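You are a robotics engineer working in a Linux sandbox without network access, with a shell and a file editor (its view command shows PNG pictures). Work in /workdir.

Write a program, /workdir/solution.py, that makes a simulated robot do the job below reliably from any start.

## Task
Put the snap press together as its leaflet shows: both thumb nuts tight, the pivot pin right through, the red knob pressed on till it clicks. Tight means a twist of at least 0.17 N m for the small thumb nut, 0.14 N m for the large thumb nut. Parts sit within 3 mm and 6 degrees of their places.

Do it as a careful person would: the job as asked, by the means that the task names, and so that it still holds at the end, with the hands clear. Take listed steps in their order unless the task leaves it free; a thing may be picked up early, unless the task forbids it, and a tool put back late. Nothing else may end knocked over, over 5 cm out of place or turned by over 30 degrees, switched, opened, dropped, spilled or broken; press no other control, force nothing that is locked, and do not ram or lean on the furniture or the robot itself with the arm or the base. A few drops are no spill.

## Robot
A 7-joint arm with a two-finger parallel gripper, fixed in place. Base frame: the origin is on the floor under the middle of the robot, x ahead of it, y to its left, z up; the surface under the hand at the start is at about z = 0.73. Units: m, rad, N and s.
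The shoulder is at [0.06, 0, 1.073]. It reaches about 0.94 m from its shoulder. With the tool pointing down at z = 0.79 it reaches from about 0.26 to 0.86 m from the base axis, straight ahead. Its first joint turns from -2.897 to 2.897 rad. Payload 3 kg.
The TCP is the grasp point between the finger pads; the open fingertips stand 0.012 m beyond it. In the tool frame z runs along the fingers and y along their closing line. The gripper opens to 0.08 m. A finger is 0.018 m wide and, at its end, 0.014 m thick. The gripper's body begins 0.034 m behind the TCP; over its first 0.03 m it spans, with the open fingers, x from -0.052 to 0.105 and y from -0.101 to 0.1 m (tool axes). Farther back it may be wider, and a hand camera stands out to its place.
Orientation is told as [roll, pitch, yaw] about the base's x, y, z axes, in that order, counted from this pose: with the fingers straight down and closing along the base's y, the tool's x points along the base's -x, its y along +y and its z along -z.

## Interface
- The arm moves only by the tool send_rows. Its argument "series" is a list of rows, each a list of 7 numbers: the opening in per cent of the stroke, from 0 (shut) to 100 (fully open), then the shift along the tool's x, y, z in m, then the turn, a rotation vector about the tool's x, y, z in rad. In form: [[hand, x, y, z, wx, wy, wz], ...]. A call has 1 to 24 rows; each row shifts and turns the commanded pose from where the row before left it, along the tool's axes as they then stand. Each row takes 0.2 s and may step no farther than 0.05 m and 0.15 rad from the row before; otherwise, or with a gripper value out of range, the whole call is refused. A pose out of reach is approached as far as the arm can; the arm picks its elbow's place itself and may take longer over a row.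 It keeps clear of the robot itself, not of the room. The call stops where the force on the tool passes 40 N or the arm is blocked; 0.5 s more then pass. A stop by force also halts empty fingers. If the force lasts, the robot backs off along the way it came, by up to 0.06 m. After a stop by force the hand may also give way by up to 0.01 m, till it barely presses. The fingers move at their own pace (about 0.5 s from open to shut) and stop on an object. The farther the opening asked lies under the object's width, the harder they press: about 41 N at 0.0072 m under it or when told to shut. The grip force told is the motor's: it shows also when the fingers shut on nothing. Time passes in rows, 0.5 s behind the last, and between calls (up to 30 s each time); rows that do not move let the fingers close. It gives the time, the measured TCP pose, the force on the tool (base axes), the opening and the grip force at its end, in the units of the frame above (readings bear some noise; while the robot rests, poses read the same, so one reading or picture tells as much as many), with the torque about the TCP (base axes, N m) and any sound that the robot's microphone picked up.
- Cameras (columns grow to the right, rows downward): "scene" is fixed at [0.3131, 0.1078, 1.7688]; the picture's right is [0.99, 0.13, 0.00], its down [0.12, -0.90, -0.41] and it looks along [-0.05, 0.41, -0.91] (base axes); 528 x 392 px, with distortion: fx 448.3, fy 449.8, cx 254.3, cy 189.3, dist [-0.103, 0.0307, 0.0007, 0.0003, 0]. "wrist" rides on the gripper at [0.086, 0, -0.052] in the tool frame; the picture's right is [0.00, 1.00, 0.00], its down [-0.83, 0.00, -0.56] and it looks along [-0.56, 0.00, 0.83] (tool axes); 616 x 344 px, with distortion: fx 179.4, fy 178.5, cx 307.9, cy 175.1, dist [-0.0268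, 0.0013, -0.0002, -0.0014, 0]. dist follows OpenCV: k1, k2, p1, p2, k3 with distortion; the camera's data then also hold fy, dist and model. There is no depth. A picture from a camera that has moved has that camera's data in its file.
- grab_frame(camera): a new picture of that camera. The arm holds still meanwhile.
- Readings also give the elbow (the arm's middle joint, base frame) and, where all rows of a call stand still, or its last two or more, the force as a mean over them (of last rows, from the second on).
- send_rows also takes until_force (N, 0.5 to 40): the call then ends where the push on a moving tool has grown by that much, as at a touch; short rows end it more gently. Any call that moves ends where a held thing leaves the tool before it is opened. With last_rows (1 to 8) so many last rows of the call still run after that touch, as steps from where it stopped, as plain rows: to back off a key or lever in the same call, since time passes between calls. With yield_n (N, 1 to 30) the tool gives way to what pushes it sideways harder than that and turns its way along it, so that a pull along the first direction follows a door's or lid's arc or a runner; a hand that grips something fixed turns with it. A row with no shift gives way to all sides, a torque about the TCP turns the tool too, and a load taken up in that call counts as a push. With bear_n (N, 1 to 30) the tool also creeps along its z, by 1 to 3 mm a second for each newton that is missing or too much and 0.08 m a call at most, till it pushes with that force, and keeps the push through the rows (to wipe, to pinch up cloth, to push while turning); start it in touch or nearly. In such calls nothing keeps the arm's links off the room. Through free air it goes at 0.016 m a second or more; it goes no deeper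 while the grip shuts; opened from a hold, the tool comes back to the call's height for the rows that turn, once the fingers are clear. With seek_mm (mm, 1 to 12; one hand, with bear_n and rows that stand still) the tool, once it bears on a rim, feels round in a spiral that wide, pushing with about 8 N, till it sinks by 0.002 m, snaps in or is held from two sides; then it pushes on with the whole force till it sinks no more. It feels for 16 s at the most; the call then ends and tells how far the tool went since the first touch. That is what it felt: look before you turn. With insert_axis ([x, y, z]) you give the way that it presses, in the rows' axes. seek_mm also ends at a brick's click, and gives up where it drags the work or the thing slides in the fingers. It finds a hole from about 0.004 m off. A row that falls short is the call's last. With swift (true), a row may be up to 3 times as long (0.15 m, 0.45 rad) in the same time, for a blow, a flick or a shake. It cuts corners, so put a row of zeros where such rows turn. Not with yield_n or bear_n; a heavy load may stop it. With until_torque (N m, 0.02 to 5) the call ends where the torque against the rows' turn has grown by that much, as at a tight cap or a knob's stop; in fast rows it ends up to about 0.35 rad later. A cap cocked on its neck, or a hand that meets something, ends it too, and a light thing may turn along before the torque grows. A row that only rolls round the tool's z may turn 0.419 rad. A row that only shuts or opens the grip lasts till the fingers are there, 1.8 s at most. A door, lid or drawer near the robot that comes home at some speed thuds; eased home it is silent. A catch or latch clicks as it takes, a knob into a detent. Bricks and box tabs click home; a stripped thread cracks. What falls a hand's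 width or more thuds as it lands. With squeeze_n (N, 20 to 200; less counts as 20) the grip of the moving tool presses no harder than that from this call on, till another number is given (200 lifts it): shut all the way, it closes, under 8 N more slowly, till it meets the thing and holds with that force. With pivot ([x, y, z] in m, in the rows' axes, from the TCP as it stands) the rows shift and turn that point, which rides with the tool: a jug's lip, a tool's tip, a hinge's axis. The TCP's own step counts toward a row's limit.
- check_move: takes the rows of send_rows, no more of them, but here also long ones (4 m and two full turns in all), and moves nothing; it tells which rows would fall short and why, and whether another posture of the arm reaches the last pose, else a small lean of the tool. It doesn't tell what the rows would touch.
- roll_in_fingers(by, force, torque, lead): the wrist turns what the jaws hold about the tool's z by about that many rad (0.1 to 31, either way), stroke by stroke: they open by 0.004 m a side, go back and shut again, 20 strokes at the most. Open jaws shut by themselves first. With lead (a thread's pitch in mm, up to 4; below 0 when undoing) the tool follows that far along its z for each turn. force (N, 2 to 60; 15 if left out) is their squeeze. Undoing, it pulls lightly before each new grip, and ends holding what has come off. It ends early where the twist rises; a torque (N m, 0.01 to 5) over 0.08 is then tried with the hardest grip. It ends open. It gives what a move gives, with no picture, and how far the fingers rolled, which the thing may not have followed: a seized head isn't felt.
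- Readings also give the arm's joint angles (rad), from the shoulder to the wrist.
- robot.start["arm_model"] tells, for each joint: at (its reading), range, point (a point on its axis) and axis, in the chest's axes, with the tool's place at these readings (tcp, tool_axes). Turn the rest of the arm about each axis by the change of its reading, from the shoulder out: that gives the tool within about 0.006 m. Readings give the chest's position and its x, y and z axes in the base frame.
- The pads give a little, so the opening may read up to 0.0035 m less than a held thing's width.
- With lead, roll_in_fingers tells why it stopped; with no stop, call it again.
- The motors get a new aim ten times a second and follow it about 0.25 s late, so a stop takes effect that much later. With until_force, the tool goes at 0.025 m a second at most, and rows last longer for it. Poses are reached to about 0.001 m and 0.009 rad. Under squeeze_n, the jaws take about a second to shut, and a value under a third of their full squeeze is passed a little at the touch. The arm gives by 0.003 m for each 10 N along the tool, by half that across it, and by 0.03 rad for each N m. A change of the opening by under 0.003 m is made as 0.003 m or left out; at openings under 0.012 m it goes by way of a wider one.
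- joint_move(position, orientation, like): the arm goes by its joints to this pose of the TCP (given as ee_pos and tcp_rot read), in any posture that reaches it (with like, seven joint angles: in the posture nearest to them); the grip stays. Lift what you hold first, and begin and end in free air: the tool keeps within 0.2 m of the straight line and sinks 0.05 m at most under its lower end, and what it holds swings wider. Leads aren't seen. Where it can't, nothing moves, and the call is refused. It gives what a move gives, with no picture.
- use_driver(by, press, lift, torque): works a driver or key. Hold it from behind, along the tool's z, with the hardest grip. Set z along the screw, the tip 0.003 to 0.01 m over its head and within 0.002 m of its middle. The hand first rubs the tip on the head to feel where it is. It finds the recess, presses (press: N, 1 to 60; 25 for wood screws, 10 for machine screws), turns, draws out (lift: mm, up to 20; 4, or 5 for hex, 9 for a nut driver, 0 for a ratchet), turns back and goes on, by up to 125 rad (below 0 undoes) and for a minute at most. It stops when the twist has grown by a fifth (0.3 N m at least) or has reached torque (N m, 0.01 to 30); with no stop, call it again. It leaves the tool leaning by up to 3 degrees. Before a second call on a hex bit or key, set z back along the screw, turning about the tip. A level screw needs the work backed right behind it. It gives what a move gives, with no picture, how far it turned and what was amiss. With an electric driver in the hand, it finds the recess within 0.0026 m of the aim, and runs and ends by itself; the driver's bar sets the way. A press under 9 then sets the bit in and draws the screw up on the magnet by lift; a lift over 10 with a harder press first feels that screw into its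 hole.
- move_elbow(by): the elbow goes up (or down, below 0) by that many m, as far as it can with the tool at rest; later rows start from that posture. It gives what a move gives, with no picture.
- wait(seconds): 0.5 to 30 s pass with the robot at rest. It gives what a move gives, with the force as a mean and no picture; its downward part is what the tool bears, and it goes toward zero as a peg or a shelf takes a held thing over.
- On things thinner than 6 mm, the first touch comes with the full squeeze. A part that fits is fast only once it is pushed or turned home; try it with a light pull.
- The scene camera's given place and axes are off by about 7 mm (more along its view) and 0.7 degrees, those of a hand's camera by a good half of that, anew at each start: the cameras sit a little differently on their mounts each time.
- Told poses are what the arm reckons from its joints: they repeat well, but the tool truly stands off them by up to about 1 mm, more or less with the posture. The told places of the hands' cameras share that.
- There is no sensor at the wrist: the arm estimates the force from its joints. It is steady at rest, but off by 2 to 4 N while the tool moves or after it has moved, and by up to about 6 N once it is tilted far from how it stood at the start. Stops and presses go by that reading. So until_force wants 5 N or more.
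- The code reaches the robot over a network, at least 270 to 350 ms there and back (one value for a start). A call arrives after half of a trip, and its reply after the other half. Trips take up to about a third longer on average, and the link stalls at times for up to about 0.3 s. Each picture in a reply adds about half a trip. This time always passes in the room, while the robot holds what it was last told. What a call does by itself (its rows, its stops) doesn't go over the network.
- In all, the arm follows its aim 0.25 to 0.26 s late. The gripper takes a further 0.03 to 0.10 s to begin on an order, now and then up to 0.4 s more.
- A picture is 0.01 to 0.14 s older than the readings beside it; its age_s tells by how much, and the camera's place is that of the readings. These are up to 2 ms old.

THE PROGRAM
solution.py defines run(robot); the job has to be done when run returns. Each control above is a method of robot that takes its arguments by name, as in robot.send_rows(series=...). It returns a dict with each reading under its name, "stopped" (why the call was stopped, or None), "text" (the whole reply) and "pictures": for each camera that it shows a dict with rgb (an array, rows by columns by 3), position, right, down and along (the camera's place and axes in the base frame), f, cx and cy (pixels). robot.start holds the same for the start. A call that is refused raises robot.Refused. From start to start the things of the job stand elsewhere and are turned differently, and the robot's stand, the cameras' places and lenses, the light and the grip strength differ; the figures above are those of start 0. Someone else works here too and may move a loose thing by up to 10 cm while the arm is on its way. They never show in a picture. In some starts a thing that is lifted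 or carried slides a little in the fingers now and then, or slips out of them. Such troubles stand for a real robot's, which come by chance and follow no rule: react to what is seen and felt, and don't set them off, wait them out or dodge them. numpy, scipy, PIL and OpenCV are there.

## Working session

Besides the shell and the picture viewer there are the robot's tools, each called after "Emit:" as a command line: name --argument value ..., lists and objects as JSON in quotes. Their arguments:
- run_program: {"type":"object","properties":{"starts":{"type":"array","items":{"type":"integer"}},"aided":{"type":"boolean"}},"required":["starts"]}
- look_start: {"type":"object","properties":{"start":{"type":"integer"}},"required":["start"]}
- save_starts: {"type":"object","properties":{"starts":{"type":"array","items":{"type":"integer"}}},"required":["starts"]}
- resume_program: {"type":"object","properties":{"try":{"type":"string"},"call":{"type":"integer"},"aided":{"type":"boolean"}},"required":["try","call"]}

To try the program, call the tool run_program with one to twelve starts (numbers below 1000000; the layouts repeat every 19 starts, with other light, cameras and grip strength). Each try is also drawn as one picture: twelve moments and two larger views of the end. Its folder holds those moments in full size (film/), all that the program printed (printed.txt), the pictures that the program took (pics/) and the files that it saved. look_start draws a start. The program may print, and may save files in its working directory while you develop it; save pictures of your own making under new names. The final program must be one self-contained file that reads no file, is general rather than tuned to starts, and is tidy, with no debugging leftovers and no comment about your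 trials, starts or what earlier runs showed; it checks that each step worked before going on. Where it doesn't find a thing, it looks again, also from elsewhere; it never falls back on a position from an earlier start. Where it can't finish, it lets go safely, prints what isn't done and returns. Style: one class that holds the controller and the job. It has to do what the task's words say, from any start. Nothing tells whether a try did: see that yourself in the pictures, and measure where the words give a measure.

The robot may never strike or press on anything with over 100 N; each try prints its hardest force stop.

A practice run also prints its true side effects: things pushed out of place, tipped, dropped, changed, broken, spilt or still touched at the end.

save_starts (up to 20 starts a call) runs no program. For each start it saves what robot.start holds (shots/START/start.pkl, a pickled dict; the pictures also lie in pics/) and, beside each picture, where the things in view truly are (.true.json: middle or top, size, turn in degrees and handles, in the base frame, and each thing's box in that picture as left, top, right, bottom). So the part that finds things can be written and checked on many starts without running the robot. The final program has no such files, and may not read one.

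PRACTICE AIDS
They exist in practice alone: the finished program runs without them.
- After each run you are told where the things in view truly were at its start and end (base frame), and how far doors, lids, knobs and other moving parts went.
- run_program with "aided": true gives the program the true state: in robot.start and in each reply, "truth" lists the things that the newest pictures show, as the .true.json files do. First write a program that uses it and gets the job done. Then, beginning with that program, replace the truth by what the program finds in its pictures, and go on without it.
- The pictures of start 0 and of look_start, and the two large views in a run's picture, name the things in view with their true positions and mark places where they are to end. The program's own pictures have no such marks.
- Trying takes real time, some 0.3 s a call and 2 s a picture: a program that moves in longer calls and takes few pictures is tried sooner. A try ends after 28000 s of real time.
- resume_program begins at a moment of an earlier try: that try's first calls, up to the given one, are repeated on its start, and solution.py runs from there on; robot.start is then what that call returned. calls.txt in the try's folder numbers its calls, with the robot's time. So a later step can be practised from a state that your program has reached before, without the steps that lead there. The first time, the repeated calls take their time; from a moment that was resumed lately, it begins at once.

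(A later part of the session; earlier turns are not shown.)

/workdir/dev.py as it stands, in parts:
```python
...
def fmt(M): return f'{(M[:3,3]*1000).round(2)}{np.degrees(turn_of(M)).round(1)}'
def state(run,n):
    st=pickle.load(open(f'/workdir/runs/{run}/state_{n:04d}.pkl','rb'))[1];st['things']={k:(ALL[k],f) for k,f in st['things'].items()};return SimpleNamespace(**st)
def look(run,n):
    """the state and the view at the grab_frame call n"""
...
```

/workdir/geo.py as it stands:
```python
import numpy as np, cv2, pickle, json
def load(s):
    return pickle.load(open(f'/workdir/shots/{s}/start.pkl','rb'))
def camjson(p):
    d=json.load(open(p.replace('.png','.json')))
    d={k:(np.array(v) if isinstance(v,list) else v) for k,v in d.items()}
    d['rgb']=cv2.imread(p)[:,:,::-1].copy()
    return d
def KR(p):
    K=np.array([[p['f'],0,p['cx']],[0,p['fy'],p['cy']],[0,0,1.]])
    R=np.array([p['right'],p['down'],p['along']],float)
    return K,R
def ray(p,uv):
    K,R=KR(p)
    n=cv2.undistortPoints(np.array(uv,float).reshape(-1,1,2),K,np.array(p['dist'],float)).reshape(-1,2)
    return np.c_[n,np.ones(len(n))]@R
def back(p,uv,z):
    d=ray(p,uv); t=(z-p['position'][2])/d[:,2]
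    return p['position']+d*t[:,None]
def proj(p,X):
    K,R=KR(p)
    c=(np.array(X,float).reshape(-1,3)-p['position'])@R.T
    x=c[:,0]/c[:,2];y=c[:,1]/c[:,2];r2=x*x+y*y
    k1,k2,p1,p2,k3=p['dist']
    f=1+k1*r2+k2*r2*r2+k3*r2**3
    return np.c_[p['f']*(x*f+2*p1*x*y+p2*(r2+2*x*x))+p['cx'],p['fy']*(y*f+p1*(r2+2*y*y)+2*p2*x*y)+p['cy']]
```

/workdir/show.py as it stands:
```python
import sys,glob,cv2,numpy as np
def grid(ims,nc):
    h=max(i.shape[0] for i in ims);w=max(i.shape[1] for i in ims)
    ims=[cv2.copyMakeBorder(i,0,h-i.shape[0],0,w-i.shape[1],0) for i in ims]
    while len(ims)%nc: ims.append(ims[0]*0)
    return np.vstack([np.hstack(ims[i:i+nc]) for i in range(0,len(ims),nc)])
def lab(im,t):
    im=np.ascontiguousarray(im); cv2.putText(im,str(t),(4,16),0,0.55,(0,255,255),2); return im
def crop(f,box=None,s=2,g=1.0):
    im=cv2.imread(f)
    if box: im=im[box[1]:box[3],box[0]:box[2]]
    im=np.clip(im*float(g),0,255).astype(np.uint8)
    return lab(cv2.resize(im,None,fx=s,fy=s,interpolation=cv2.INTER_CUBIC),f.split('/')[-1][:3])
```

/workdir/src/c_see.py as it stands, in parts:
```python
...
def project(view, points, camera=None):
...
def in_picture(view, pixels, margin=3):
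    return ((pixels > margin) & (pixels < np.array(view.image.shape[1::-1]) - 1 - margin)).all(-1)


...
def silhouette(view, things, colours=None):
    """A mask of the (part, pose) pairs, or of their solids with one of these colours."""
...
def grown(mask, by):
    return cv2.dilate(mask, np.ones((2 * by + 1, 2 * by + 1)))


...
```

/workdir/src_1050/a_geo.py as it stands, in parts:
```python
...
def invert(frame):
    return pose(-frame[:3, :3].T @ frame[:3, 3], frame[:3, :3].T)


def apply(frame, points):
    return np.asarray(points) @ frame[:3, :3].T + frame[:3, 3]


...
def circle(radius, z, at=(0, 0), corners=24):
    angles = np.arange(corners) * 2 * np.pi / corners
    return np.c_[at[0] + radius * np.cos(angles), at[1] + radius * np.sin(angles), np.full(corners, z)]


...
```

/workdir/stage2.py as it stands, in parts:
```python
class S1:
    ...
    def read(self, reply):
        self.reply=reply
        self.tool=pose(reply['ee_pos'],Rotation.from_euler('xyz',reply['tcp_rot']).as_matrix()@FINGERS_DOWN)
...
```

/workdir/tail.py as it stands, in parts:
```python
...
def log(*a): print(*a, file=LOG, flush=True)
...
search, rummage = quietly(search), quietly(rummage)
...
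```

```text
Setback: the press head lies where the hand cannot get at it
Setback: the press head lies where the hand cannot get at it
Setback: the press head lies where the hand cannot get at it
Setback: the press head lies where the hand cannot get at it
Setback: the press head lies where the hand cannot get at it
Setback: the press head lies where the hand cannot get at it
Setback: the press head lies where the hand cannot get at it
Setback: the press head lies where the hand cannot get at it
Setback: the press head lies where the hand cannot get at it
Setback: the press head lies where the hand cannot get at it
Not done: fit the press head, fit the large thumb nut, tighten the large thumb nut, fit the return spring, fit the press ram, fit the press lever, fit the pivot pin, push through the pivot pin, fit the palm knob.

start 4: the program ran to its end; ended at 2025 s after 503 calls; force stops 1, the hardest at 40 N; side effects: none; picture: runs/021_start4/film.png
truly, at the start (base frame, m): die holder middle [0.351, 0.406, 0.74], turned -109.0 degrees; lower die middle [0.751, 0.522, 0.741], turned -121.0 degrees; hem guide middle [0.246, 0.571, 0.743], turned 23.0 degrees; press head middle [0.424, 0.647, 0.774], turned -153.0 degrees; return spring middle [0.732, 0.441, 0.743], turned 143.0 degrees; press ram middle [0.59, 0.479, 0.786], turned -175.0 degrees; press lever middle [0.683, 0.334, 0.745], turned -131.0 degrees; pivot pin middle [0.786, 0.262, 0.76], turned -28.0 degrees; small thumb nut middle [0.359, 0.525, 0.739], turned 50.0 degrees; large thumb nut middle [0.526, 0.415, 0.739], turned 100.0 degrees; palm knob middle [0.646, 0.37, 0.743], turned 81.0 degrees
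truly, at the end (base frame, m): die holder middle [0.63, 0.467, 0.754], turned -153.0 degrees; lower die middle [0.714, 0.539, 0.737], turned -162.0 degrees; hem guide middle [0.246, 0.571, 0.743], turned 23.0 degrees; press head middle [0.424, 0.647, 0.774], turned -153.0 degrees; return spring middle [0.732, 0.441, 0.743], turned 143.0 degrees; press ram middle [0.453, 0.245, 0.739], turned 94.0 degrees; press lever middle [0.683, 0.334, 0.745], turned -131.0 degrees; pivot pin middle [0.786, 0.262, 0.76], turned -28.0 degrees; small thumb nut middle [0.359, 0.525, 0.739], turned 50.0 degrees; large thumb nut middle [0.535, 0.415, 0.739], turned 76.0 degrees; palm knob middle [0.646, 0.37, 0.743], turned 81.0 degrees; snap press leaflet middle [0.763, 0.684, 0.863], turned -45.0 degrees; tool stand middle [0.763, 0.274, 0.753], turned -28.0 degrees
Setback: the way is blocked: stopped in row 20: the force on the tool passed its limit at 40 N (the readings are from after the stop); the commanded pose is now the measured one
Setback: the press ram slipped out of the fingers
Setback: the die holder slipped out of the fingers
Setback: the lower die slipped out of the fingers
Setback: the lower die lies where the hand cannot get at it
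Setback: the lower die lies where the hand cannot get at it
Setback: the lower die lies where the hand cannot get at it
Setback: the lower die lies where the hand cannot get at it
Setback: the lower die lies where the hand cannot get at it
Setback: the lower die lies where the hand cannot get at it
Setback: the lower die lies where the hand cannot get at it
Setback: the lower die lies where the hand cannot get at it
Setback: the lower die lies where the hand cannot get at it
Setback: the lower die lies where the hand cannot get at it
Setback: the lower die lies where the hand cannot get at it
Setback: the lower die lies where the hand cannot get at it
Setback: the lower die lies where the hand cannot get at it
Setback: the lower die lies where the hand cannot get at it
Setback: the lower die lies where the hand cannot get at it
Setback: the lower die lies where the hand cannot get at it
Setback: the lower die lies where the hand cannot get at it
Setback: the lower die lies where the hand cannot get at it
Setback: the lower die lies where the hand cannot get at it
Setback: the lower die lies where the hand cannot get at it
Setback: the lower die lies where the hand cannot get at it
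Setback: the lower die lies where the hand cannot get at it
Setback: the lower die lies where the hand cannot get at it
Setback: the lower die lies where the hand cannot get at it
Setback: the lower die lies where the hand cannot get at it
Setback: the lower die lies where the hand cannot get at it
Not done: fit the lower die, fit the hem guide, fit the small thumb nut, tighten the small thumb nut, fit the press head, fit the large thumb nut, tighten the large thumb nut, fit the return spring, fit the press ram, fit the press lever, fit the pivot pin, push through the pivot pin, fit the palm knob.

start 5: the program ran to its end; ended at 1908 s after 478 calls; force stops 0; side effects: none; picture: runs/021_start5/film.png
truly, at the start (base frame, m): die holder middle [0.784, 0.054, 0.74], turned -56.0 degrees; lower die middle [0.475, 0.343, 0.741], turned 80.0 degrees; hem guide middle [0.667, 0.257, 0.743], turned 159.0 degrees; press head middle [0.395, 0.154, 0.774], turned -113.0 degrees; return spring middle [0.574, 0.149, 0.743], turned 105.0 degrees; press ram middle [0.71, -0.247, 0.772], turned 73.0 degrees; press lever middle [0.602, -0.205, 0.745], turned 70.0 degrees; pivot pin middle [0.725, -0.168, 0.76], turned -121.0 degrees; small thumb nut middle [0.523, 0.15, 0.739], turned 37.0 degrees; large thumb nut middle [0.494, -0.024, 0.739], turned 11.0 degrees; palm knob middle [0.475, -0.096, 0.743], turned -28.0 degrees
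truly, at the end (base frame, m): die holder middle [0.675, 0.035, 0.753], turned -169.0 degrees; lower die middle [0.676, 0.036, 0.774], turned -143.0 degrees; hem guide middle [0.807, 0.001, 0.751], turned 90.0 degrees; press head middle [0.395, 0.154, 0.774], turned -113.0 degrees; return spring middle [0.574, 0.149, 0.743], turned 105.0 degrees; press ram middle [0.71, -0.247, 0.772], turned 73.0 degrees; press lever middle [0.602, -0.205, 0.745], turned 70.0 degrees; pivot pin middle [0.725, -0.168, 0.76], turned -121.0 degrees; small thumb nut middle [0.523, 0.15, 0.739], turned 37.0 degrees; large thumb nut middle [0.494, -0.024, 0.739], turned 11.0 degrees; palm knob middle [0.475, -0.096, 0.743], turned -28.0 degrees; snap press leaflet middle [0.927, 0.069, 0.863], turned -89.0 degrees; tool stand middle [0.738, -0.145, 0.753], turned -121.0 degrees
Setback: the die holder slipped out of the fingers
Setback: the lower die slipped out of the fingers
Setback: the hem guide slipped out of the fingers
Setback: the hem guide lies where the hand cannot get at it
Setback: the hem guide lies where the hand cannot get at it
Setback: the hem guide lies where the hand cannot get at it
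Setback: the hem guide lies where the hand cannot get at it
Setback: the hem guide lies where the hand cannot get at it
Setback: the hem guide lies where the hand cannot get at it
Setback: the hem guide lies where the hand cannot get at it
Setback: the hem guide lies where the hand cannot get at it
Setback: the hem guide lies where the hand cannot get at it
Setback: the hem guide lies where the hand cannot get at it
Setback: the hem guide lies where the hand cannot get at it
Setback: the hem guide lies where the hand cannot get at it
Setback: the hem guide lies where the hand cannot get at it
Setback: the hem guide lies where the hand cannot get at it
Setback: the hem guide lies where the hand cannot get at it
Setback: the hem guide lies where the hand cannot get at it
Setback: the hem guide lies where the hand cannot get at it
Setback: the hem guide lies where the hand cannot get at it
Setback: the hem guide lies where the hand cannot get at it
Setback: the hem guide lies where the hand cannot get at it
Setback: the hem guide lies where the hand cannot get at it
Setback: the hem guide lies where the hand cannot get at it
Setback: the hem guide lies where the hand cannot get at it
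Setback: the hem guide lies where the hand cannot get at it
Setback: the hem guide lies where the hand cannot get at it
Setback: the hem guide lies where the hand cannot get at it
Setback: the hem guide lies where the hand cannot get at it
Not done: fit the hem guide, fit the small thumb nut, tighten the small thumb nut, fit the press head, fit the large thumb nut, tighten the large thumb nut, fit the return spring, fit the press ram, fit the press lever, fit the pivot pin, push through the pivot pin, fit the palm knob.

start 6: the program ran to its end; ended at 3266 s after 1182 calls; force stops 6, the hardest at 74 N; side effects: none; picture: runs/021_start6/film.png
truly, at the start (base frame, m): die holder middle [0.284, 0.41, 0.74], turned 37.0 degrees; lower die middle [0.528, 0.348, 0.741], turned -112.0 degrees; hem guide middle [0.321, 0.502, 0.743], turned 106.0 degrees; press head middle [0.268, 0.79, 0.774], turned 62.0 degrees; return spring middle [0.423, 0.463, 0.743], turned 65.0 degrees; press ram middle [0.569, 0.601, 0.772], turned 38.0 degrees; press lever middle [0.543, 0.236, 0.745], turned -154.0 degrees; pivot pin middle [0.702, 0.354, 0.76], turned -30.0 degrees; small thumb nut middle [0.462, 0.413, 0.739], turned 168.0 degrees; large thumb nut middle [0.41, 0.387, 0.739], turned 126.0 degrees; palm knob middle [0.655, 0.475, 0.743], turned 93.0 degrees
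truly, at the end (base frame, m): die holder middle [0.524, 0.502, 0.754], turned 11.0 degrees; lower die middle [0.524, 0.502, 0.764], turned 68.0 degrees; hem guide middle [0.559, 0.537, 0.757], turned -46.0 degrees; press head middle [0.481, 0.545, 0.855], turned -45.0 degrees; return spring middle [0.524, 0.502, 0.85], turned 35.0 degrees; press ram middle [0.524, 0.502, 0.833], turned 1.0 degrees; press lever middle [0.535, 0.49, 0.889], turned -46.0 degrees; pivot pin middle [0.478, 0.54, 0.886], turned -42.0 degrees; small thumb nut middle [0.563, 0.542, 0.77], turned -103.0 degrees; large thumb nut middle [0.442, 0.583, 0.853], turned 118.0 degrees; palm knob middle [0.888, 0.389, 0.743], turned 3.0 degrees; tool stand middle [0.678, 0.368, 0.753], turned -31.0 degrees; cone seat middle [0.808, 0.225, 0.735], turned -45.0 degrees; cone holder middle [0.739, 0.088, 0.75], turned -45.0 degrees; cone seat middle [0.871, 0.288, 0.735], turned -45.0 degrees; cone seat middle [0.831, 0.138, 0.735], turned -45.0 degrees
Setback: the die holder slipped out of the fingers
Setback: the die holder slipped out of the fingers
Setback: the lower die slipped out of the fingers
Setback: the hem guide slipped out of the fingers
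Setback: the small thumb nut slipped out of the fingers
Setback: the press head slipped out of the fingers
Setback: the press head is not where it was
Setback: the large thumb nut slipped out of the fingers
Setback: the large thumb nut slipped out of the fingers
Setback: the return spring slipped out of the fingers
Setback: the press ram slipped out of the fingers
Setback: the press ram lies where the hand cannot get at it
Setback: the press ram slipped out of the fingers
Setback: the press ram slipped out of the fingers
Setback: the way is blocked: stopped in row 16: the force on the tool passed its limit at 40 N (the readings are from after the stop); the commanded pose is now the measured one
Setback: the way is blocked: stopped in row 6: the force on the tool passed its limit at 52 N (the readings are from after the stop); the commanded pose is now the measured one
Setback: the way is blocked: stopped in row 16: the force on the tool passed its limit at 40 N (the readings are from after the stop); the commanded pose is now the measured one
Setback: the way is blocked: stopped in row 6: the force on the tool passed its limit at 51 N (the readings are from after the stop); the commanded pose is now the measured one
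Setback: the way is blocked: stopped in row 16: the force on the tool passed its limit at 44 N (the readings are from after the stop); the commanded pose is now the measured one
Setback: the way is blocked: stopped in row 6: the force on the tool passed its limit at 74 N (the readings are from after the stop); the commanded pose is now the measured one
Setback: the press ram is not on its seat
Setback: the return spring is not on its seat
Setback: the press ram lies where the hand cannot get at it
Setback: the press lever slipped out of the fingers
Setback: the pivot pin slipped out of the fingers
Setback: the pivot pin lies where the hand cannot get at it
Setback: the pivot pin lies where the hand cannot get at it
Setback: the pivot pin lies where the hand cannot get at it
Setback: the palm knob slipped out of the fingers
Setback: the palm knob lies where the hand cannot get at it
Not done: fit the palm knob.

start 7: the program ran to its end; ended at 4801 s after 1812 calls; force stops 0; side effects: none; picture: runs/021_start7/film.png
truly, at the start (base frame, m): die holder middle [0.325, 0.653, 0.74], turned -109.0 degrees; lower die middle [0.561, 0.623, 0.741], turned -140.0 degrees; hem guide middle [0.144, 0.632, 0.743], turned 61.0 degrees; press head middle [0.235, 0.81, 0.774], turned -140.0 degrees; return spring middle [0.233, 0.483, 0.743], turned -93.0 degrees; press ram middle [0.557, 0.332, 0.772], turned -160.0 degrees; press lever middle [0.349, 0.413, 0.745], turned 139.0 degrees; pivot pin middle [0.599, 0.405, 0.76], turned -28.0 degrees; small thumb nut middle [0.365, 0.533, 0.739], turned -87.0 degrees; large thumb nut middle [0.436, 0.423, 0.739], turned -160.0 degrees; palm knob middle [0.479, 0.307, 0.743], turned 40.0 degrees
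truly, at the end (base frame, m): die holder middle [0.489, 0.538, 0.753], turned -81.0 degrees; lower die middle [0.49, 0.535, 0.774], turned -16.0 degrees; hem guide middle [0.144, 0.632, 0.743], turned 61.0 degrees; press head middle [0.235, 0.81, 0.774], turned -140.0 degrees; return spring middle [0.233, 0.483, 0.743], turned -93.0 degrees; press ram middle [0.557, 0.332, 0.772], turned -160.0 degrees; press lever middle [0.349, 0.413, 0.745], turned 139.0 degrees; pivot pin middle [0.599, 0.405, 0.76], turned -28.0 degrees; small thumb nut middle [0.365, 0.533, 0.739], turned -87.0 degrees; large thumb nut middle [0.436, 0.423, 0.739], turned -160.0 degrees; palm knob middle [0.479, 0.307, 0.743], turned 40.0 degrees; snap press leaflet middle [0.635, 0.735, 0.863], turned -45.0 degrees; tool stand middle [0.576, 0.417, 0.753], turned -28.0 degrees
Setback: the die holder is not where it was
Setback: the die holder slipped out of the fingers
Setback: the lower die slipped out of the fingers
Setback: the lower die does not go home
Setback: the lower die does not go home
Setback: the lower die does not go home
Setback: the lower die does not go home
Setback: the lower die does not go home
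Setback: the lower die does not go home
Setback: the lower die does not go home
Setback: the lower die does not go home
Setback: the lower die does not go home
Setback: the lower die does not go home
Setback: the lower die does not go home
Setback: the lower die does not go home
Setback: the lower die does not go home
Setback: the lower die does not go home
Setback: the lower die does not go home
Setback: the lower die does not go home
Setback: the lower die does not go home
Setback: the lower die does not go home
Setback: the lower die does not go home
Setback: the lower die does not go home
Setback: the lower die does not go home
Setback: the lower die does not go home
Setback: the lower die does not go home
Setback: the lower die does not go home
Setback: the lower die does not go home
Setback: the lower die does not go home
Setback: the lower die does not go home
Not done: fit the lower die, fit the hem guide, fit the small thumb nut, tighten the small thumb nut, fit the press head, fit the large thumb nut, tighten the large thumb nut, fit the return spring, fit the press ram, fit the press lever, fit the pivot pin, push through the pivot pin, fit the palm knob.

start 8: the program ran to its end; ended at 2722 s after 1006 calls; force stops 0; side effects: none; picture: runs/021_start8/film.png
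truly, at the start (base frame, m): die holder middle [0.457, 0.063, 0.74], turned -58.0 degrees; lower die middle [0.716, 0.297, 0.741], turned 74.0 degrees; hem guide middle [0.775, 0.134, 0.743], turned 115.0 degrees; press head middle [0.548, 0.255, 0.774], turned -19.0 degrees; return spring middle [0.68, -0.245, 0.743], turned -118.0 degrees; press ram middle [0.619, -0.013, 0.772], turned 80.0 degrees; press lever middle [0.549, -0.225, 0.745], turned 175.0 degrees; pivot pin middle [0.774, -0.231, 0.76], turned -70.0 degrees; small thumb nut middle [0.666, 0.153, 0.739], turned -108.0 degrees; large thumb nut middle [0.544, -0.107, 0.739], turned 6.0 degrees; palm knob middle [0.612, -0.082, 0.743], turned 14.0 degrees
truly, at the end (base frame, m): press lever middle [0.726, -0.082, 0.889], turned -89.0 degrees; palm knob middle [0.727, -0.155, 0.904], turned 138.0 degrees; tool stand middle [0.765, -0.206, 0.753], turned -70.0 degrees; snap press leaflet middle [0.969, -0.054, 0.863], turned -88.0 degrees; cone seat middle [0.73, -0.462, 0.735], turned -90.0 degrees; cone seat middle [0.82, -0.462, 0.735], turned -90.0 degrees
Setback: the pivot pin slipped out of the fingers
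Setback: the die holder slipped out of the fingers
Setback: the die holder slipped out of the fingers
Setback: the lower die slipped out of the fingers
Setback: the lower die has something in the way of the fingers
Setback: the lower die has something in the way of the fingers
Setback: the lower die slipped out of the fingers
Setback: the lower die slipped out of the fingers
Setback: the hem guide slipped out of the fingers
Setback: the small thumb nut slipped out of the fingers
Setback: the small thumb nut lies where the hand cannot get at it
Setback: the small thumb nut lies where the hand cannot get at it
Setback: the small thumb nut lies where the hand cannot get at it
Setback: the small thumb nut lies where the hand cannot get at it
Setback: the small thumb nut lies where the hand cannot get at it
Setback: the small thumb nut lies where the hand cannot get at it
Setback: the small thumb nut is not where it was
Setback: the small thumb nut is not where it was
Setback: the small thumb nut is not where it was
Setback: the small thumb nut is not where it was
Setback: the press head slipped out of the fingers
Setback: the large thumb nut slipped out of the fingers
Setback: the return spring slipped out of the fingers
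Setback: the return spring is not on its seat
Setback: the press ram slipped out of the fingers
Setback: the press lever slipped out of the fingers
Setback: the palm knob slipped out of the fingers
The press is put together.

start 9: the program ran to its end; ended at 1322 s after 211 calls; force stops 0; side effects: none; picture: runs/021_start9/film.png
truly, at the start (base frame, m): die holder middle [0.584, 0.124, 0.74], turned -28.0 degrees; lower die middle [0.447, -0.081, 0.741], turned -179.0 degrees; hem guide middle [0.704, 0.213, 0.743], turned 6.0 degrees; press head middle [0.75, 0.322, 0.774], turned -8.0 degrees; return spring middle [0.546, 0.029, 0.743], turned -118.0 degrees; press ram middle [0.558, -0.031, 0.772], turned -149.0 degrees; press lever middle [0.661, -0.116, 0.745], turned 2.0 degrees; pivot pin middle [0.603, -0.284, 0.76], turned -129.0 degrees; small thumb nut middle [0.502, 0.053, 0.739], turned -176.0 degrees; large thumb nut middle [0.51, -0.104, 0.739], turned 160.0 degrees; palm knob middle [0.378, -0.101, 0.743], turned -39.0 degrees
truly, at the end (base frame, m): die holder middle [0.515, 0.324, 0.748], turned -150.0 degrees; lower die middle [0.447, -0.081, 0.741], turned -179.0 degrees; hem guide middle [0.704, 0.213, 0.743], turned 6.0 degrees; press head middle [0.75, 0.322, 0.774], turned -8.0 degrees; return spring middle [0.546, 0.029, 0.743], turned -118.0 degrees; press ram middle [0.558, -0.031, 0.772], turned -149.0 degrees; press lever middle [0.661, -0.116, 0.745], turned 2.0 degrees; pivot pin middle [0.603, -0.284, 0.76], turned -129.0 degrees; small thumb nut middle [0.502, 0.053, 0.739], turned -176.0 degrees; large thumb nut middle [0.51, -0.104, 0.739], turned 160.0 degrees; palm knob middle [0.378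, -0.101, 0.743], turned -39.0 degrees
 the arm was blocked; the commanded pose is now the measured one
Setback: the way is blocked: stopped in row 8: the arm was blocked; the commanded pose is now the measured one
Setback: the way is blocked: stopped in row 7: the arm was blocked; the commanded pose is now the measured one
Setback: the way is blocked: stopped in row 7: the arm was blocked; the commanded pose is now the measured one
Setback: the way is blocked: stopped in row 4: the arm was blocked; the commanded pose is now the measured one
Setback: the way is blocked: stopped in row 7: the arm was blocked; the commanded pose is now the measured one
Setback: the way is blocked: stopped in row 4: the arm was blocked; the commanded pose is now the measured one
Setback: the way is blocked: stopped in row 4: the arm was blocked; the commanded pose is now the measured one
Setback: the way is blocked: stopped in row 5: the arm was blocked; the commanded pose is now the measured one
Setback: the way is blocked: stopped in row 5: the arm was blocked; the commanded pose is now the measured one
Setback: the way is blocked: stopped in row 6: the arm was blocked; the commanded pose is now the measured one
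Setback: the way is blocked: stopped in row 8: the arm was blocked; the commanded pose is now the measured one
Setback: the way is blocked: stopped in row 4: the arm was blocked; the commanded pose is now the measured one
Setback: the way is blocked: stopped in row 4: the arm was blocked; the commanded pose is now the measured one
Setback: the way is blocked: stopped in row 4: the arm was blocked; the commanded pose is now the measured one
Setback: the way is blocked: stopped in row 5: the arm was blocked; the commanded pose is now the measured one
Setback: the way is blocked: stopped in row 5: the arm was blocked; the commanded pose is now the measured one
Setback: the way is blocked: stopped in row 4: the arm was blocked; the commanded pose is now the measured one
Setback: the way is blocked: stopped in row 5: the arm was blocked; the commanded pose is now the measured one
Setback: the way is blocked: stopped in row 12: the arm was blocked; the commanded pose is now the measured one
Not done: fit the die holder, fit the lower die, fit the hem guide, fit the small thumb nut, tighten the small thumb nut, fit the press head, fit the large thumb nut, tighten the large thumb nut, fit the return spring, fit the press ram, fit the press lever, fit the pivot pin, push through the pivot pin, fit the palm knob.

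start 10: the program ran to its end; ended at 2496 s after 746 calls; force stops 0; side effects: none; picture: runs/021_start10/film.png
truly, at the start (base frame, m): die holder middle [0.331, 0.63, 0.74], turned -85.0 degrees; lower die middle [0.467, 0.373, 0.741], turned 61.0 degrees; hem guide middle [0.22, 0.667, 0.743], turned 137.0 degrees; press head middle [0.33, 0.733, 0.774], turned -39.0 degrees; return spring middle [0.459, 0.706, 0.743], turned 9.0 degrees; press ram middle [0.756, 0.308, 0.772], turned 167.0 degrees; press lever middle [0.53, 0.261, 0.745], turned -131.0 degrees; pivot pin middle [0.762, 0.406, 0.76], turned -26.0 degrees; small thumb nut middle [0.43, 0.404, 0.739], turned 148.0 degrees; large thumb nut middle [0.361, 0.308, 0.739], turned -27.0 degrees; palm knob middle [0.604, 0.431, 0.743], turned 90.0 degrees
truly, at the end (base frame, m): die holder middle [0.523, 0.502, 0.754], turned -79.0 degrees; lower die middle [0.523, 0.502, 0.764], turned 36.0 degrees; hem guide middle [0.56, 0.538, 0.757], turned -45.0 degrees; press head middle [0.502, 0.724, 0.763], turned -55.0 degrees; return spring middle [0.456, 0.756, 0.743], turned 53.0 degrees; press ram middle [0.756, 0.308, 0.772], turned 167.0 degrees; press lever middle [0.53, 0.261, 0.745], turned -131.0 degrees; pivot pin middle [0.762, 0.406, 0.76], turned -26.0 degrees; small thumb nut middle [0.563, 0.542, 0.77], turned 60.0 degrees; large thumb nut middle [0.361, 0.308, 0.739], turned -27.0 degrees; palm knob middle [0.452, 0.475, 0.743], turned 87.0 degrees; snap press leaflet middle [0.726, 0.675, 0.863], turned -49.0 degrees; tool stand middle [0.739, 0.417, 0.753], turned -26.0 degrees
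Setback: the palm knob slipped out of the fingers
Setback: the die holder slipped out of the fingers
Setback: the lower die slipped out of the fingers
Setback: the lower die does not go home
Setback: the hem guide slipped out of the fingers
Setback: the hem guide slipped out of the fingers
Setback: the small thumb nut slipped out of the fingers
Setback: the press head slipped out of the fingers
Setback: the press head lies where the hand cannot get at it
Setback: the press head lies where the hand cannot get at it
Setback: the press head lies where the hand cannot get at it
Setback: the press head lies where the hand cannot get at it
Setback: the press head lies where the hand cannot get at it
Setback: the press head lies where the hand cannot get at it
Setback: the press head lies where the hand cannot get at it
Setback: the press head lies where the hand cannot get at it
Setback: the press head lies where the hand cannot get at it
Setback: the press head lies where the hand cannot get at it
Setback: the press head lies where the hand cannot get at it
Setback: the press head lies where the hand cannot get at it
Setback: the press head lies where the hand cannot get at it
Setback: the press head lies where the hand cannot get at it
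Setback: the press head lies where the hand cannot get at it
Setback: the press head lies where the hand cannot get at it
Setback: the press head lies where the hand cannot get at it
Setback: the press head lies where the hand cannot get at it
Setback: the press head lies where the hand cannot get at it
Setback: the press head lies where the hand cannot get at it
Setback: the press head lies where the hand cannot get at it
Setback: the press head lies where the hand cannot get at it
Not done: fit the press head, fit the large thumb nut, tighten the large thumb nut, fit the return spring, fit the press ram, fit the press lever, fit the pivot pin, push through the pivot pin, fit the palm knob.

start 11: the program ran to its end; ended at 1190 s after 237 calls; force stops 0; side effects: none; picture: runs/021_start11/film.png
truly, at the start (base frame, m): die holder middle [0.176, 0.515, 0.74], turned 80.0 degrees; lower die middle [0.41, 0.508, 0.741], turned 61.0 degrees; hem guide middle [0.161, 0.654, 0.743], turned -103.0 degrees; press head middle [0.402, 0.667, 0.774], turned -103.0 degrees; return spring middle [0.533, 0.331, 0.743], turned 150.0 degrees; press ram middle [0.751, 0.421, 0.772], turned 82.0 degrees; press lever middle [0.682, 0.208, 0.745], turned 136.0 degrees; pivot pin middle [0.672, 0.327, 0.76], turned -33.0 degrees; small thumb nut middle [0.398, 0.456, 0.739], turned 62.0 degrees; large thumb nut middle [0.472, 0.394, 0.739], turned -169.0 degrees; palm knob middle [0.415, 0.269, 0.743], turned 7.0 degrees
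truly, at the end (base frame, m): die holder middle [0.559, 0.467, 0.754], turned -83.0 degrees; lower die middle [0.559, 0.467, 0.764], turned 137.0 degrees; hem guide middle [0.168, 0.55, 0.751], turned -119.0 degrees; press head middle [0.402, 0.667, 0.774], turned -103.0 degrees; return spring middle [0.533, 0.331, 0.743], turned 150.0 degrees; press ram middle [0.751, 0.421, 0.772], turned 82.0 degrees; press lever middle [0.682, 0.208, 0.745], turned 136.0 degrees; pivot pin middle [0.672, 0.327, 0.76], turned -33.0 degrees; small thumb nut middle [0.398, 0.456, 0.739], turned 62.0 degrees; large thumb nut middle [0.472, 0.394, 0.739], turned -169.0 degrees; palm knob middle [0.415, 0.269, 0.743], turned 7.0 degrees
ked; the commanded pose is now the measured one
Setback: the way is blocked: stopped in row 4: the arm was blocked; the commanded pose is now the measured one
Setback: the way is blocked: stopped in row 4: the arm was blocked; the commanded pose is now the measured one
Setback: the way is blocked: stopped in row 4: the arm was blocked; the commanded pose is now the measured one
Setback: the way is blocked: stopped in row 4: the arm was blocked; the commanded pose is now the measured one
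Setback: the way is blocked: stopped in row 4: the arm was blocked (hand on something outside); the commanded pose is now the measured one
Setback: the way is blocked: stopped in row 5: the arm was blocked; the commanded pose is now the measured one
Setback: the way is blocked: stopped in row 4: the arm was blocked; the commanded pose is now the measured one
Setback: the way is blocked: stopped in row 4: the arm was blocked; the commanded pose is now the measured one
Setback: the way is blocked: stopped in row 11: the arm was blocked; the commanded pose is now the measured one
Setback: the way is blocked: stopped in row 4: the arm was blocked; the commanded pose is now the measured one
Setback: the way is blocked: stopped in row 4: the arm was blocked; the commanded pose is now the measured one
Setback: the way is blocked: stopped in row 4: the arm was blocked; the commanded pose is now the measured one
Setback: the way is blocked: stopped in row 5: the arm was blocked; the commanded pose is now the measured one
Setback: the way is blocked: stopped in row 8: the arm was blocked; the commanded pose is now the measured one
Setback: the way is blocked: stopped in row 9: the arm was blocked (hand on something outside); the commanded pose is now the measured one
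Setback: the way is blocked: stopped in row 5: the arm was blocked; the commanded pose is now the measured one
Setback: the way is blocked: stopped in row 7: the arm was blocked; the commanded pose is now the measured one
Setback: the way is blocked: stopped in row 7: the arm was blocked; the commanded pose is now the measured one
Setback: the way is blocked: stopped in row 6: the arm was blocked; the commanded pose is now the measured one
Not done: fit the hem guide, fit the small thumb nut, tighten the small thumb nut, fit the press head, fit the large thumb nut, tighten the large thumb nut, fit the return spring, fit the press ram, fit the press lever, fit the pivot pin, push through the pivot pin, fit the palm knob.
```

```bash
cd /workdir && tail -5 runs/021_start0/printed.txt | cut -c1-300; ls runs/021_start0 | head -20 | tr '\n' ' '; tail -4 runs/021_start0/log.txt | cut -c1-250
cat > dr.py <<'EOF'
import sys,re,glob
# drops: where from, what was found
for d in sorted(glob.glob(f'/workdir/runs/{sys.argv[1]}*'),key=lambda d:int(d.split('start')[1])):
    L=open(d+'/log.txt').read().split('\n');out=[]
    for i,l in enumerate(L):
        if 'slipped' in l and 'work' not in l:
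            name=re.search(r'the (.*) slipped',l).group(1)
            z=re.search(r'p=\[(.*?)\]',[m for m in L[i-3:i] if 'p=[' in m][-1]).group(1).split()[2]
            s=next((m for m in L[i:] if re.search(f'(search|rummage) {name}.*TRUE',m)),'')
            t=re.search(r'/(\d+) at \[(.*)\]',s)
            out.append(f"{name.split()[-1] if 'nut' not in name else name.split()[0]}:h{float(z):.0f}>t{t.group(1) if t else '?'}")
    print(d.split('start')[1],' '.join(out))
EOF
python3 dr.py 021
```

```text
calls.txt film film.png log.txt look_0001.pkl look_0004.pkl look_0007.pkl look_0010.pkl look_0013.pkl look_0016.pkl look_0019.pkl look_0022.pkl look_0025.pkl look_0028.pkl pics printed.txt solution.py tile_0031_001.jpg tiles     search lower die 2.60 [-295.9  -180.95   -0.49][-0.  -0.  44.9] 0.3s TRUE off=[-0.08  0.83  0.24] tilt 0/0 at [-295.27 -181.47   10.27]
    search press ram 1.52 [-128.61   78.51   12.29][-63.5  61.2  76.1] 5.3s TRUE off=[-0.5  -0.16  2.34] tilt 80/73 at [-130.24  120.32   17.14]
    rummage press ram 2.03 [-128.67   80.84    4.68][-55.4 -56.6 -73.4] 23.0s TRUE off=[ 0.27  0.58 -0.02] tilt 73/73 at [-130.24  120.32   17.14]
    search return spring 2.43 [151.89  96.74  -0.53][-0.  -0.  44.9] 0.4s TRUE off=[0.03 1.01 0.13] tilt 0/0 at [152.58  96.02  12.24]
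0 
1 holder:h120>t0
2 pin:h82>t93 holder:h65>t180 die:h71>t90 ram:h114>t86 ram:h114>t86 guide:h127>t0 small:h99>t0 head:h211>t0 large:h72>t0 spring:h69>t0 lever:h183>t12 knob:h127>t0
3 holder:h107>t0 die:h81>t0 guide:h162>t0 small:h115>t0 ram:h115>t0 ram:h115>t0 head:h170>t73
4 ram:h121>t86 holder:h94>t0 die:h65>t90
5 holder:h73>t13 die:h72>t0 guide:h128>t90
6 holder:h96>t180 holder:h59>t180 holder:h59>t180 die:h62>t0 guide:h107>t0 small:h52>t0 head:h235>t90 large:h162>t180 large:h193>t90 large:h193>t90 spring:h200>t90 ram:h201>t120 ram:h176>t86 ram:h225>t86 lever:h101>t90 pin:h160>t56 knob:h211>t0
7 holder:h168>t0 die:h88>t76
8 pin:h51>t75 holder:h124>t0 holder:h66>t13 die:h170>t90 die:h64>t180 die:h61>t180 guide:h139>t0 small:h88>t180 head:h157>t0 large:h117>t0 spring:h77>t90 ram:h151>t0 lever:h83>t0 knob:h204>t73
9 holder:h91>t15
10 knob:h68>t0 holder:h127>t0 die:h81>t90 guide:h71>t0 guide:h55>t0 small:h114>t0 head:h232>t90
11 holder:h68>t0 die:h126>t0 guide:h162>t158
```

```bash
cd /workdir && for s in 1 9 11; do n=$(grep -n -m1 "arm was blocked" runs/021_start$s/log.txt | cut -d: -f1); echo "--- $s"; sed -n "$((n-9)),$((n+8))p" runs/021_start$s/log.txt | grep -v "^ !!" | sed 's/  */ /g' | cut -c1-230; done; tail -2 runs/021_start0/calls.txt | cut -c1-200
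```

```text
--- 1
 plan die holder large thumb nut: cost 6.83 w36 hold [-5.97 -3.45 20.95] goal [-0. 0. 14.][ 0. 0. -165.] lean 30 heading 135 (0.7s)
 parking die holder large thumb nut: cost 6.54 w36 hold [-4.67 -2.7 18.35] goal [-339.34 -259.34 -0.27][ 5.7 4.6 -164.8] lean 25 heading -225 (3.6s)
 plan die holder press lever: cost 6.83 w36 hold [-5.97 -3.45 20.95] goal [-0. 0. 14.][ 0. 0. -165.] lean 30 heading 135 (0.6s)
 parking die holder press lever: cost 6.54 w36 hold [-4.67 -2.7 18.35] goal [-339.34 -259.34 -0.27][ 5.7 4.6 -164.8] lean 25 heading -225 (3.3s)
 #71 t224 24 p=[-337.36 -261.36 76.78] F=[-0.4 1.5 0.2] Tz=-0.05 w=44.8/0 
 #72 t229 17 p=[-330.77 -264.34 65.56] F=[-3.8 1.5 -0.1] Tz=0.05 w=44.8/0 
 fit die holder s=0.41 d(tool)=[ 0.26 -2.78 0.58] r=[ 4.7 -0. -3. ] -> [-351.77 -257.46 17.41][ -4.4 93. -42.2]
 colour 0.76
 track die holder TRUE off=[-0.14 -1.16 -0.42] tilt 90/90 at [-344.73 -261.04 17.79]
 #75 t232 2 p=[-332.39 -267.1 50.26] F=[-1.8 1.3 -0.6] Tz=0.18 w=44.8/0 stopped in row 2: the arm was blocked (forearm on something outside); the commanded pose is now the measured one the forearm leant on something, up to 14 N st
== recover state 75
 #76 t235 3 p=[-332.29 -267.2 50.36] F=[-1.7 1.3 -0.6] Tz=0.18 w=44.8/0 stops so far: 1
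 #77 t236 4 p=[-332.53 -267.11 100.86] F=[-2.8 1.5 -3.9] Tz=-0.05 w=44.8/0 stops so far: 1
== fit die holder state 77
 plan die holder: cost 8.37 w36 hold [-5.97 -3.45 20.95] goal [-0. 0. 14.][ 0. 0. -165.] lean 30 heading 135 (0.8s)
 parking die holder: cost 7.43 w36 hold [-3.89 -2.25 8.21] goal [-339.98 -251.04 17.39][ 52.4 90.9 -90.7] lean 10 heading -360 (3.7s)
--- 9
== fit die holder state 128
 plan die holder: cost 6.92 w36 hold [ 0. -6.9 20.95] goal [ 0. 0. 14.][ 0. -0. 150.] lean 30 heading 150 (0.7s)
 parking die holder: cost 6.94 w36 hold [-0. -5.4 18.35] goal [-339.19 -159.53 -0.16][ -3. -5.3 120. ] lean 25 heading -240 (3.9s)
 plan die holder return spring: cost 6.92 w36 hold [ 0. -6.9 20.95] goal [ 0. 0. 14.][ 0. -0. 150.] lean 30 heading 150 (0.6s)
 parking die holder return spring: cost 6.94 w36 hold [-0. -5.4 18.35] goal [-339.19 -159.53 -0.16][ -3. -5.3 120. ] lean 25 heading -240 (4.2s)
 plan die holder press ram: cost 6.92 w36 hold [ 0. -6.9 20.95] goal [ 0. 0. 14.][ 0. -0. 150.] lean 30 heading 150 (0.8s)
 parking die holder press ram: cost 6.94 w36 hold [-0. -5.4 18.35] goal [-339.19 -159.53 -0.16][ -3. -5.3 120. ] lean 25 heading -240 (4.1s)
 plan die holder press lever: cost 6.92 w36 hold [ 0. -6.9 20.95] goal [ 0. 0. 14.][ 0. -0. 150.] lean 30 heading 150 (0.9s)
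 parking die holder press lever: cost 6.94 w36 hold [-0. -5.4 18.35] goal [-339.19 -159.53 -0.16][ -3. -5.3 120. ] lean 25 heading -240 (3.8s)
 #129 t420 16 p=[-345.21 -161.84 70.58] F=[-1.9 -2.1 0.9] Tz=0.26 w=44.9/0 stopped in row 15: the arm was blocked; the commanded pose is now the measured one the wrist leant on something, up to 75 N hardest press of base, trunk or
== recover state 129
 #130 t422 3 p=[-345.11 -161.74 70.78] F=[-2. -2.1 0.8] Tz=0.23 w=44.9/0 the wrist leant on something, up to 12 N hardest press of base, trunk or arm so far: 34 N stops so far: 1
 #131 t423 4 p=[-345.41 -161.34 85.88] F=[-0.5 -3.5 0.4] Tz=0.39 w=44.9/0 stopped in row 3: the arm was blocked; the commanded pose is now the measured one the wrist leant on something, up to 15 N hardest press of base, trunk or a
== fit die holder state 131
 plan die holder: cost 7.75 w36 hold [ 0. -6.9 20.95] goal [ 0. 0. 14.][ 0. -0. 150.] lean 30 heading 150 (0.7s)
 parking die holder: cost 7.48 w36 hold [ 0. -3.77 8.67] goal [-344.51 -152.22 17.48][ -29.7 110.4 -110.3] lean 5 heading -330 (3.5s)
--- 11
 advance -> -0.4
 #156 t394 3 p=[-324.33 -215.07 42.98] F=[ 1.4 -0.8 0.4] Tz=0.12 w=39.1/0 
 #157 t395 3 p=[-324.13 -215.71 77.58] F=[ 2.2 -0.5 -1.2] Tz=0.04 w=39.1/0 
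 plan hem guide: cost 50.04 w12 hold [-0.55 14.25 6. ] goal [ 0. 56. 14.][0. 0. 0.] lean 90 heading 95 (0.2s)
 parking hem guide: cost 7.29 w30 hold [ 0. 8.1 16.56] goal [-341.36 -214.96 -1.17][ 5. 0.6 15.1] lean 25 heading -165 (6.7s)
 plan hem guide press head: cost 50.04 w12 hold [-0.55 14.25 6. ] goal [ 0. 56. 14.][0. 0. 0.] lean 90 heading 95 (0.3s)
 parking hem guide press head: cost 7.29 w30 hold [ 0. 8.1 16.56] goal [-341.36 -214.96 -1.17][ 5. 0.6 15.1] lean 25 heading -165 (6.7s)
 parking hem guide: cost 7.29 w30 hold [ 0. 8.1 16.56] goal [-341.36 -214.96 -1.17][ 5. 0.6 15.1] lean 25 heading -165 (7.1s)
== park hem guide state 157
 #158 t421 17 p=[-321.66 -217.05 77.18] F=[ 2.3 -2.3 -0.4] Tz=0.36 w=39.1/0 stopped in row 16: the arm was blocked; the commanded pose is now the measured one the wrist leant on something, up to 95 N stops so far: 1
== recover state 158
 #159 t422 3 p=[-321.73 -216.98 77.08] F=[ 2.2 -2.3 -0.5] Tz=0.35 w=39.1/0 stops so far: 1
 #160 t424 4 p=[-321.18 -217.55 127.48] F=[ 2.8 -1.2 -0.3] Tz=0.33 w=39.1/0 stops so far: 1
== fit hem guide state 160
 plan hem guide: cost 50.04 w12 hold [-0.55 14.25 6. ] goal [ 0. 56. 14.][0. 0. 0.] lean 90 heading 95 (0.3s)
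30 66.2 s send_rows
31 67.8 s send_rows
```

```bash
cd /workdir && for s in 1 9 11; do echo "--- $s"; grep "leant" runs/021_start$s/log.txt | sed 's/  */ /g; s/stopped in row.*measured one//; s/F=.*w=[0-9./]*//' | cut -c1-170 | head -7; done; grep -l leant runs/0*/log.txt; python3 - <<'EOF'
exec(open('/workdir/dev.py').read())
for r in ('021_start1','021_start9','021_start11','021_start3'):
    fs=sorted(glob.glob(f'runs/{r}/state_*.pkl'))
    st=state(r,int(fs[-1][-8:-4]));print(r,fmt(st.tool),st.tool[:3,2],st.shoulder,fmt(st.things['base'][1]))
EOF
```

```text
--- 1
 #75 t232 2 p=[-332.39 -267.1 50.26]   the forearm leant on something, up to 14 N stops so far: 1
 #96 t335 6 p=[-351.77 -255.77 76.01]   the wrist leant on something, up to 19 N stops so far: 2
 #97 t336 3 p=[-351.77 -255.77 75.91]  the wrist leant on something, up to 5 N stops so far: 2
 #98 t338 4 p=[-351.96 -256.19 85.51]   the wrist leant on something, up to 20 N stops so far: 3
 #99 t366 7 p=[-351.06 -255.49 85.21]   the wrist leant on something, up to 37 N stops so far: 4
 #100 t367 3 p=[-351.06 -255.59 85.21]  the wrist leant on something, up to 14 N stops so far: 4
 #101 t369 4 p=[-338.75 -255.59 87.89]   the wrist leant on something, up to 27 N stops so far: 5
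--- 9
 #129 t420 16 p=[-345.21 -161.84 70.58]   the wrist leant on something, up to 75 N hardest press of base, trunk or arm so far: 34 N stops so far: 1
 #130 t422 3 p=[-345.11 -161.74 70.78]  the wrist leant on something, up to 12 N hardest press of base, trunk or arm so far: 34 N stops so far: 1
 #131 t423 4 p=[-345.41 -161.34 85.88]   the wrist leant on something, up to 15 N hardest press of base, trunk or arm so far: 34 N stops so far: 2
 #132 t455 6 p=[-333.12 -160.12 84.98]   the wrist leant on something, up to 20 N hardest press of base, trunk or arm so far: 34 N stops so far: 3
 #135 t481 8 p=[-328.22 -160.81 90.48]   the wrist leant on something, up to 62 N hardest press of base, trunk or arm so far: 34 N stops so far: 4
 #138 t513 8 p=[-338.81 -161.93 94.28]   the wrist leant on something, up to 30 N hardest press of base, trunk or arm so far: 34 N stops so far: 5
 #139 t515 3 p=[-338.81 -161.83 94.28]  the wrist leant on something, up to 12 N hardest press of base, trunk or arm so far: 34 N stops so far: 5
--- 11
 #158 t421 17 p=[-321.66 -217.05 77.18]   the wrist leant on something, up to 95 N stops so far: 1
 #161 t455 7 p=[-314.17 -215.21 100.48]   the wrist leant on something, up to 44 N stops so far: 2
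 #164 t487 9 p=[-322.59 -216.99 118.98]   the wrist leant on something, up to 22 N stops so far: 3
 #165 t488 3 p=[-322.66 -216.78 119.18]  the wrist leant on something, up to 6 N stops so far: 3
 #167 t509 9 p=[-310.45 -216.42 161.18]   the wrist leant on something, up to 55 N stops so far: 4
 #170 t538 12 p=[-308.39 -216.06 145.68]   the wrist leant on something, up to 52 N stops so far: 5
 #173 t568 11 p=[-319.21 -215.86 141.38]   the wrist leant on something, up to 32 N stops so far: 6
runs/017_start19/log.txt
runs/021_start1/log.txt
runs/021_start11/log.txt
runs/021_start5/log.txt
runs/021_start8/log.txt
runs/021_start9/log.txt
021_start1 [426.7 324.2 865.2][  61.4 -108.3   35.1] [-0.44 -0.74 -0.51] [0.06 0.   1.07] [674.8  -14.91 730.09][ -0.1   0.  -90. ]
021_start9 [ 513.9  309.9 1030.1][115.5 -68.5  67.7] [ 0.42 -0.76 -0.49] [0.06 0.   1.07] [675.05 -15.29 730.29][ -0.    0.  -90.1]
021_start11 [ 191.9  530.9 1029.6][138.2 -38.7  80.1] [ 0.74 -0.45 -0.5 ] [ 0.06 -0.    1.07] [559.31 466.44 730.66][  0.    0.  -45.1]
021_start3 [ 657.2  324.2 1029.8][-161.6  -36.1  -28.4] [ 0.28  0.27 -0.92] [0.06 0.   1.07] [558.34 537.26 730.01][ -0.    0.1 -45.1]
```

View /workdir/runs/021_start9/film.png

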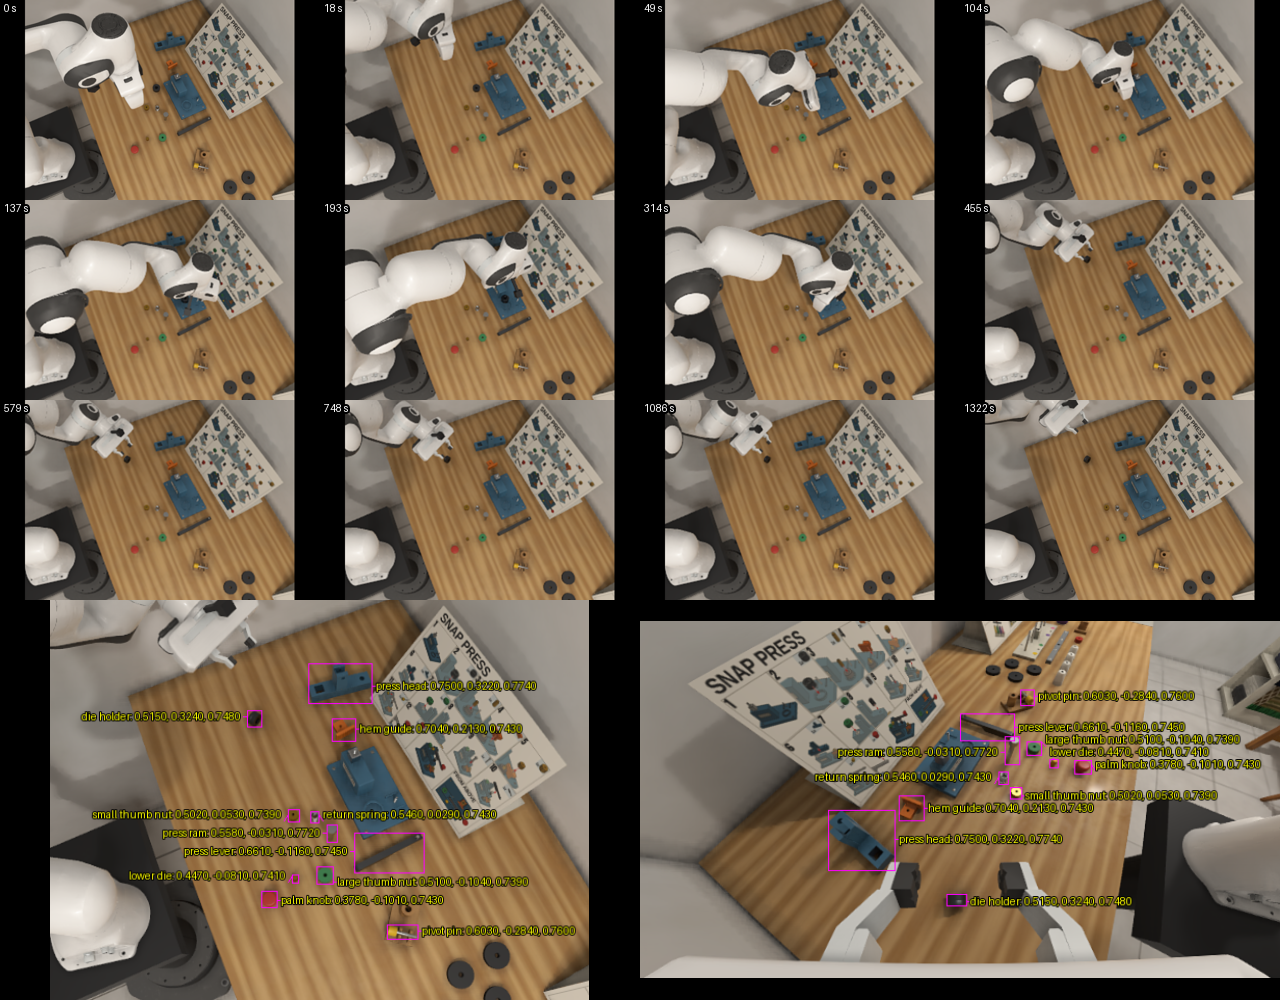

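```bash
cd /workdir && cat > t16.py <<'EOF'
exec(open('/workdir/dev.py').read())
ims=[]
for r in sys.argv[1:]:
    ns=sorted(int(f[-8:-4]) for f in glob.glob(f'runs/{r}/look_*.pkl'))
    st=state(r,int(sorted(glob.glob(f'runs/{r}/state_*.pkl'))[0][-8:-4]));P=st.things['base'][1]
    xs,ys=np.meshgrid(np.arange(-0.75,0.75,0.0025),np.arange(0.5,-0.55,-0.0025))
    pts=apply(P,np.dstack([xs,ys,0*xs]));stack=[]
    for n in ns[1:10]:
        me,v=look(r,n);v.camera=v.tool@st.mount
        px=project(v,pts).astype(np.float32);im=cv2.remap(v.image,px,None,cv2.INTER_LINEAR)
        ok=in_picture(v,px)&(apply(invert(v.camera),pts)[...,2]>0.02)&(cv2.remap(grown(silhouette(v,v.blockers),4),px,None,cv2.INTER_NEAREST)==0)
        im[~ok]=np.nan;stack.append(im)
    import warnings;warnings.simplefilter('ignore')
    im=np.nan_to_num(np.nanmedian(stack,0))[...,::-1].clip(0,255).astype(np.uint8).copy()
    for x in np.arange(-0.7,0.71,0.1):
        for y in np.arange(-0.5,0.5,0.1): cv2.circle(im,(int((x+0.75)/0.0025),int((0.5-y)/0.0025)),3 if abs(x)+abs(y)<0.01 else 1,(255,255,0),-1)
    s=apply(invert(P),st.shoulder);print(r,s)
    ims.append(im)
cv2.imwrite('v/a.png',np.vstack([np.hstack(ims[:2]),np.hstack(ims[2:])]))
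EOF
python3 t16.py 021_start9 021_start3 021_start2 021_start10
```

```text
021_start9 [-0.01 -0.62  0.34]
021_start3 [ 0.03 -0.73  0.34]
021_start2 [-0.07 -0.62  0.34]
021_start10 [ 0.03 -0.68  0.34]
```

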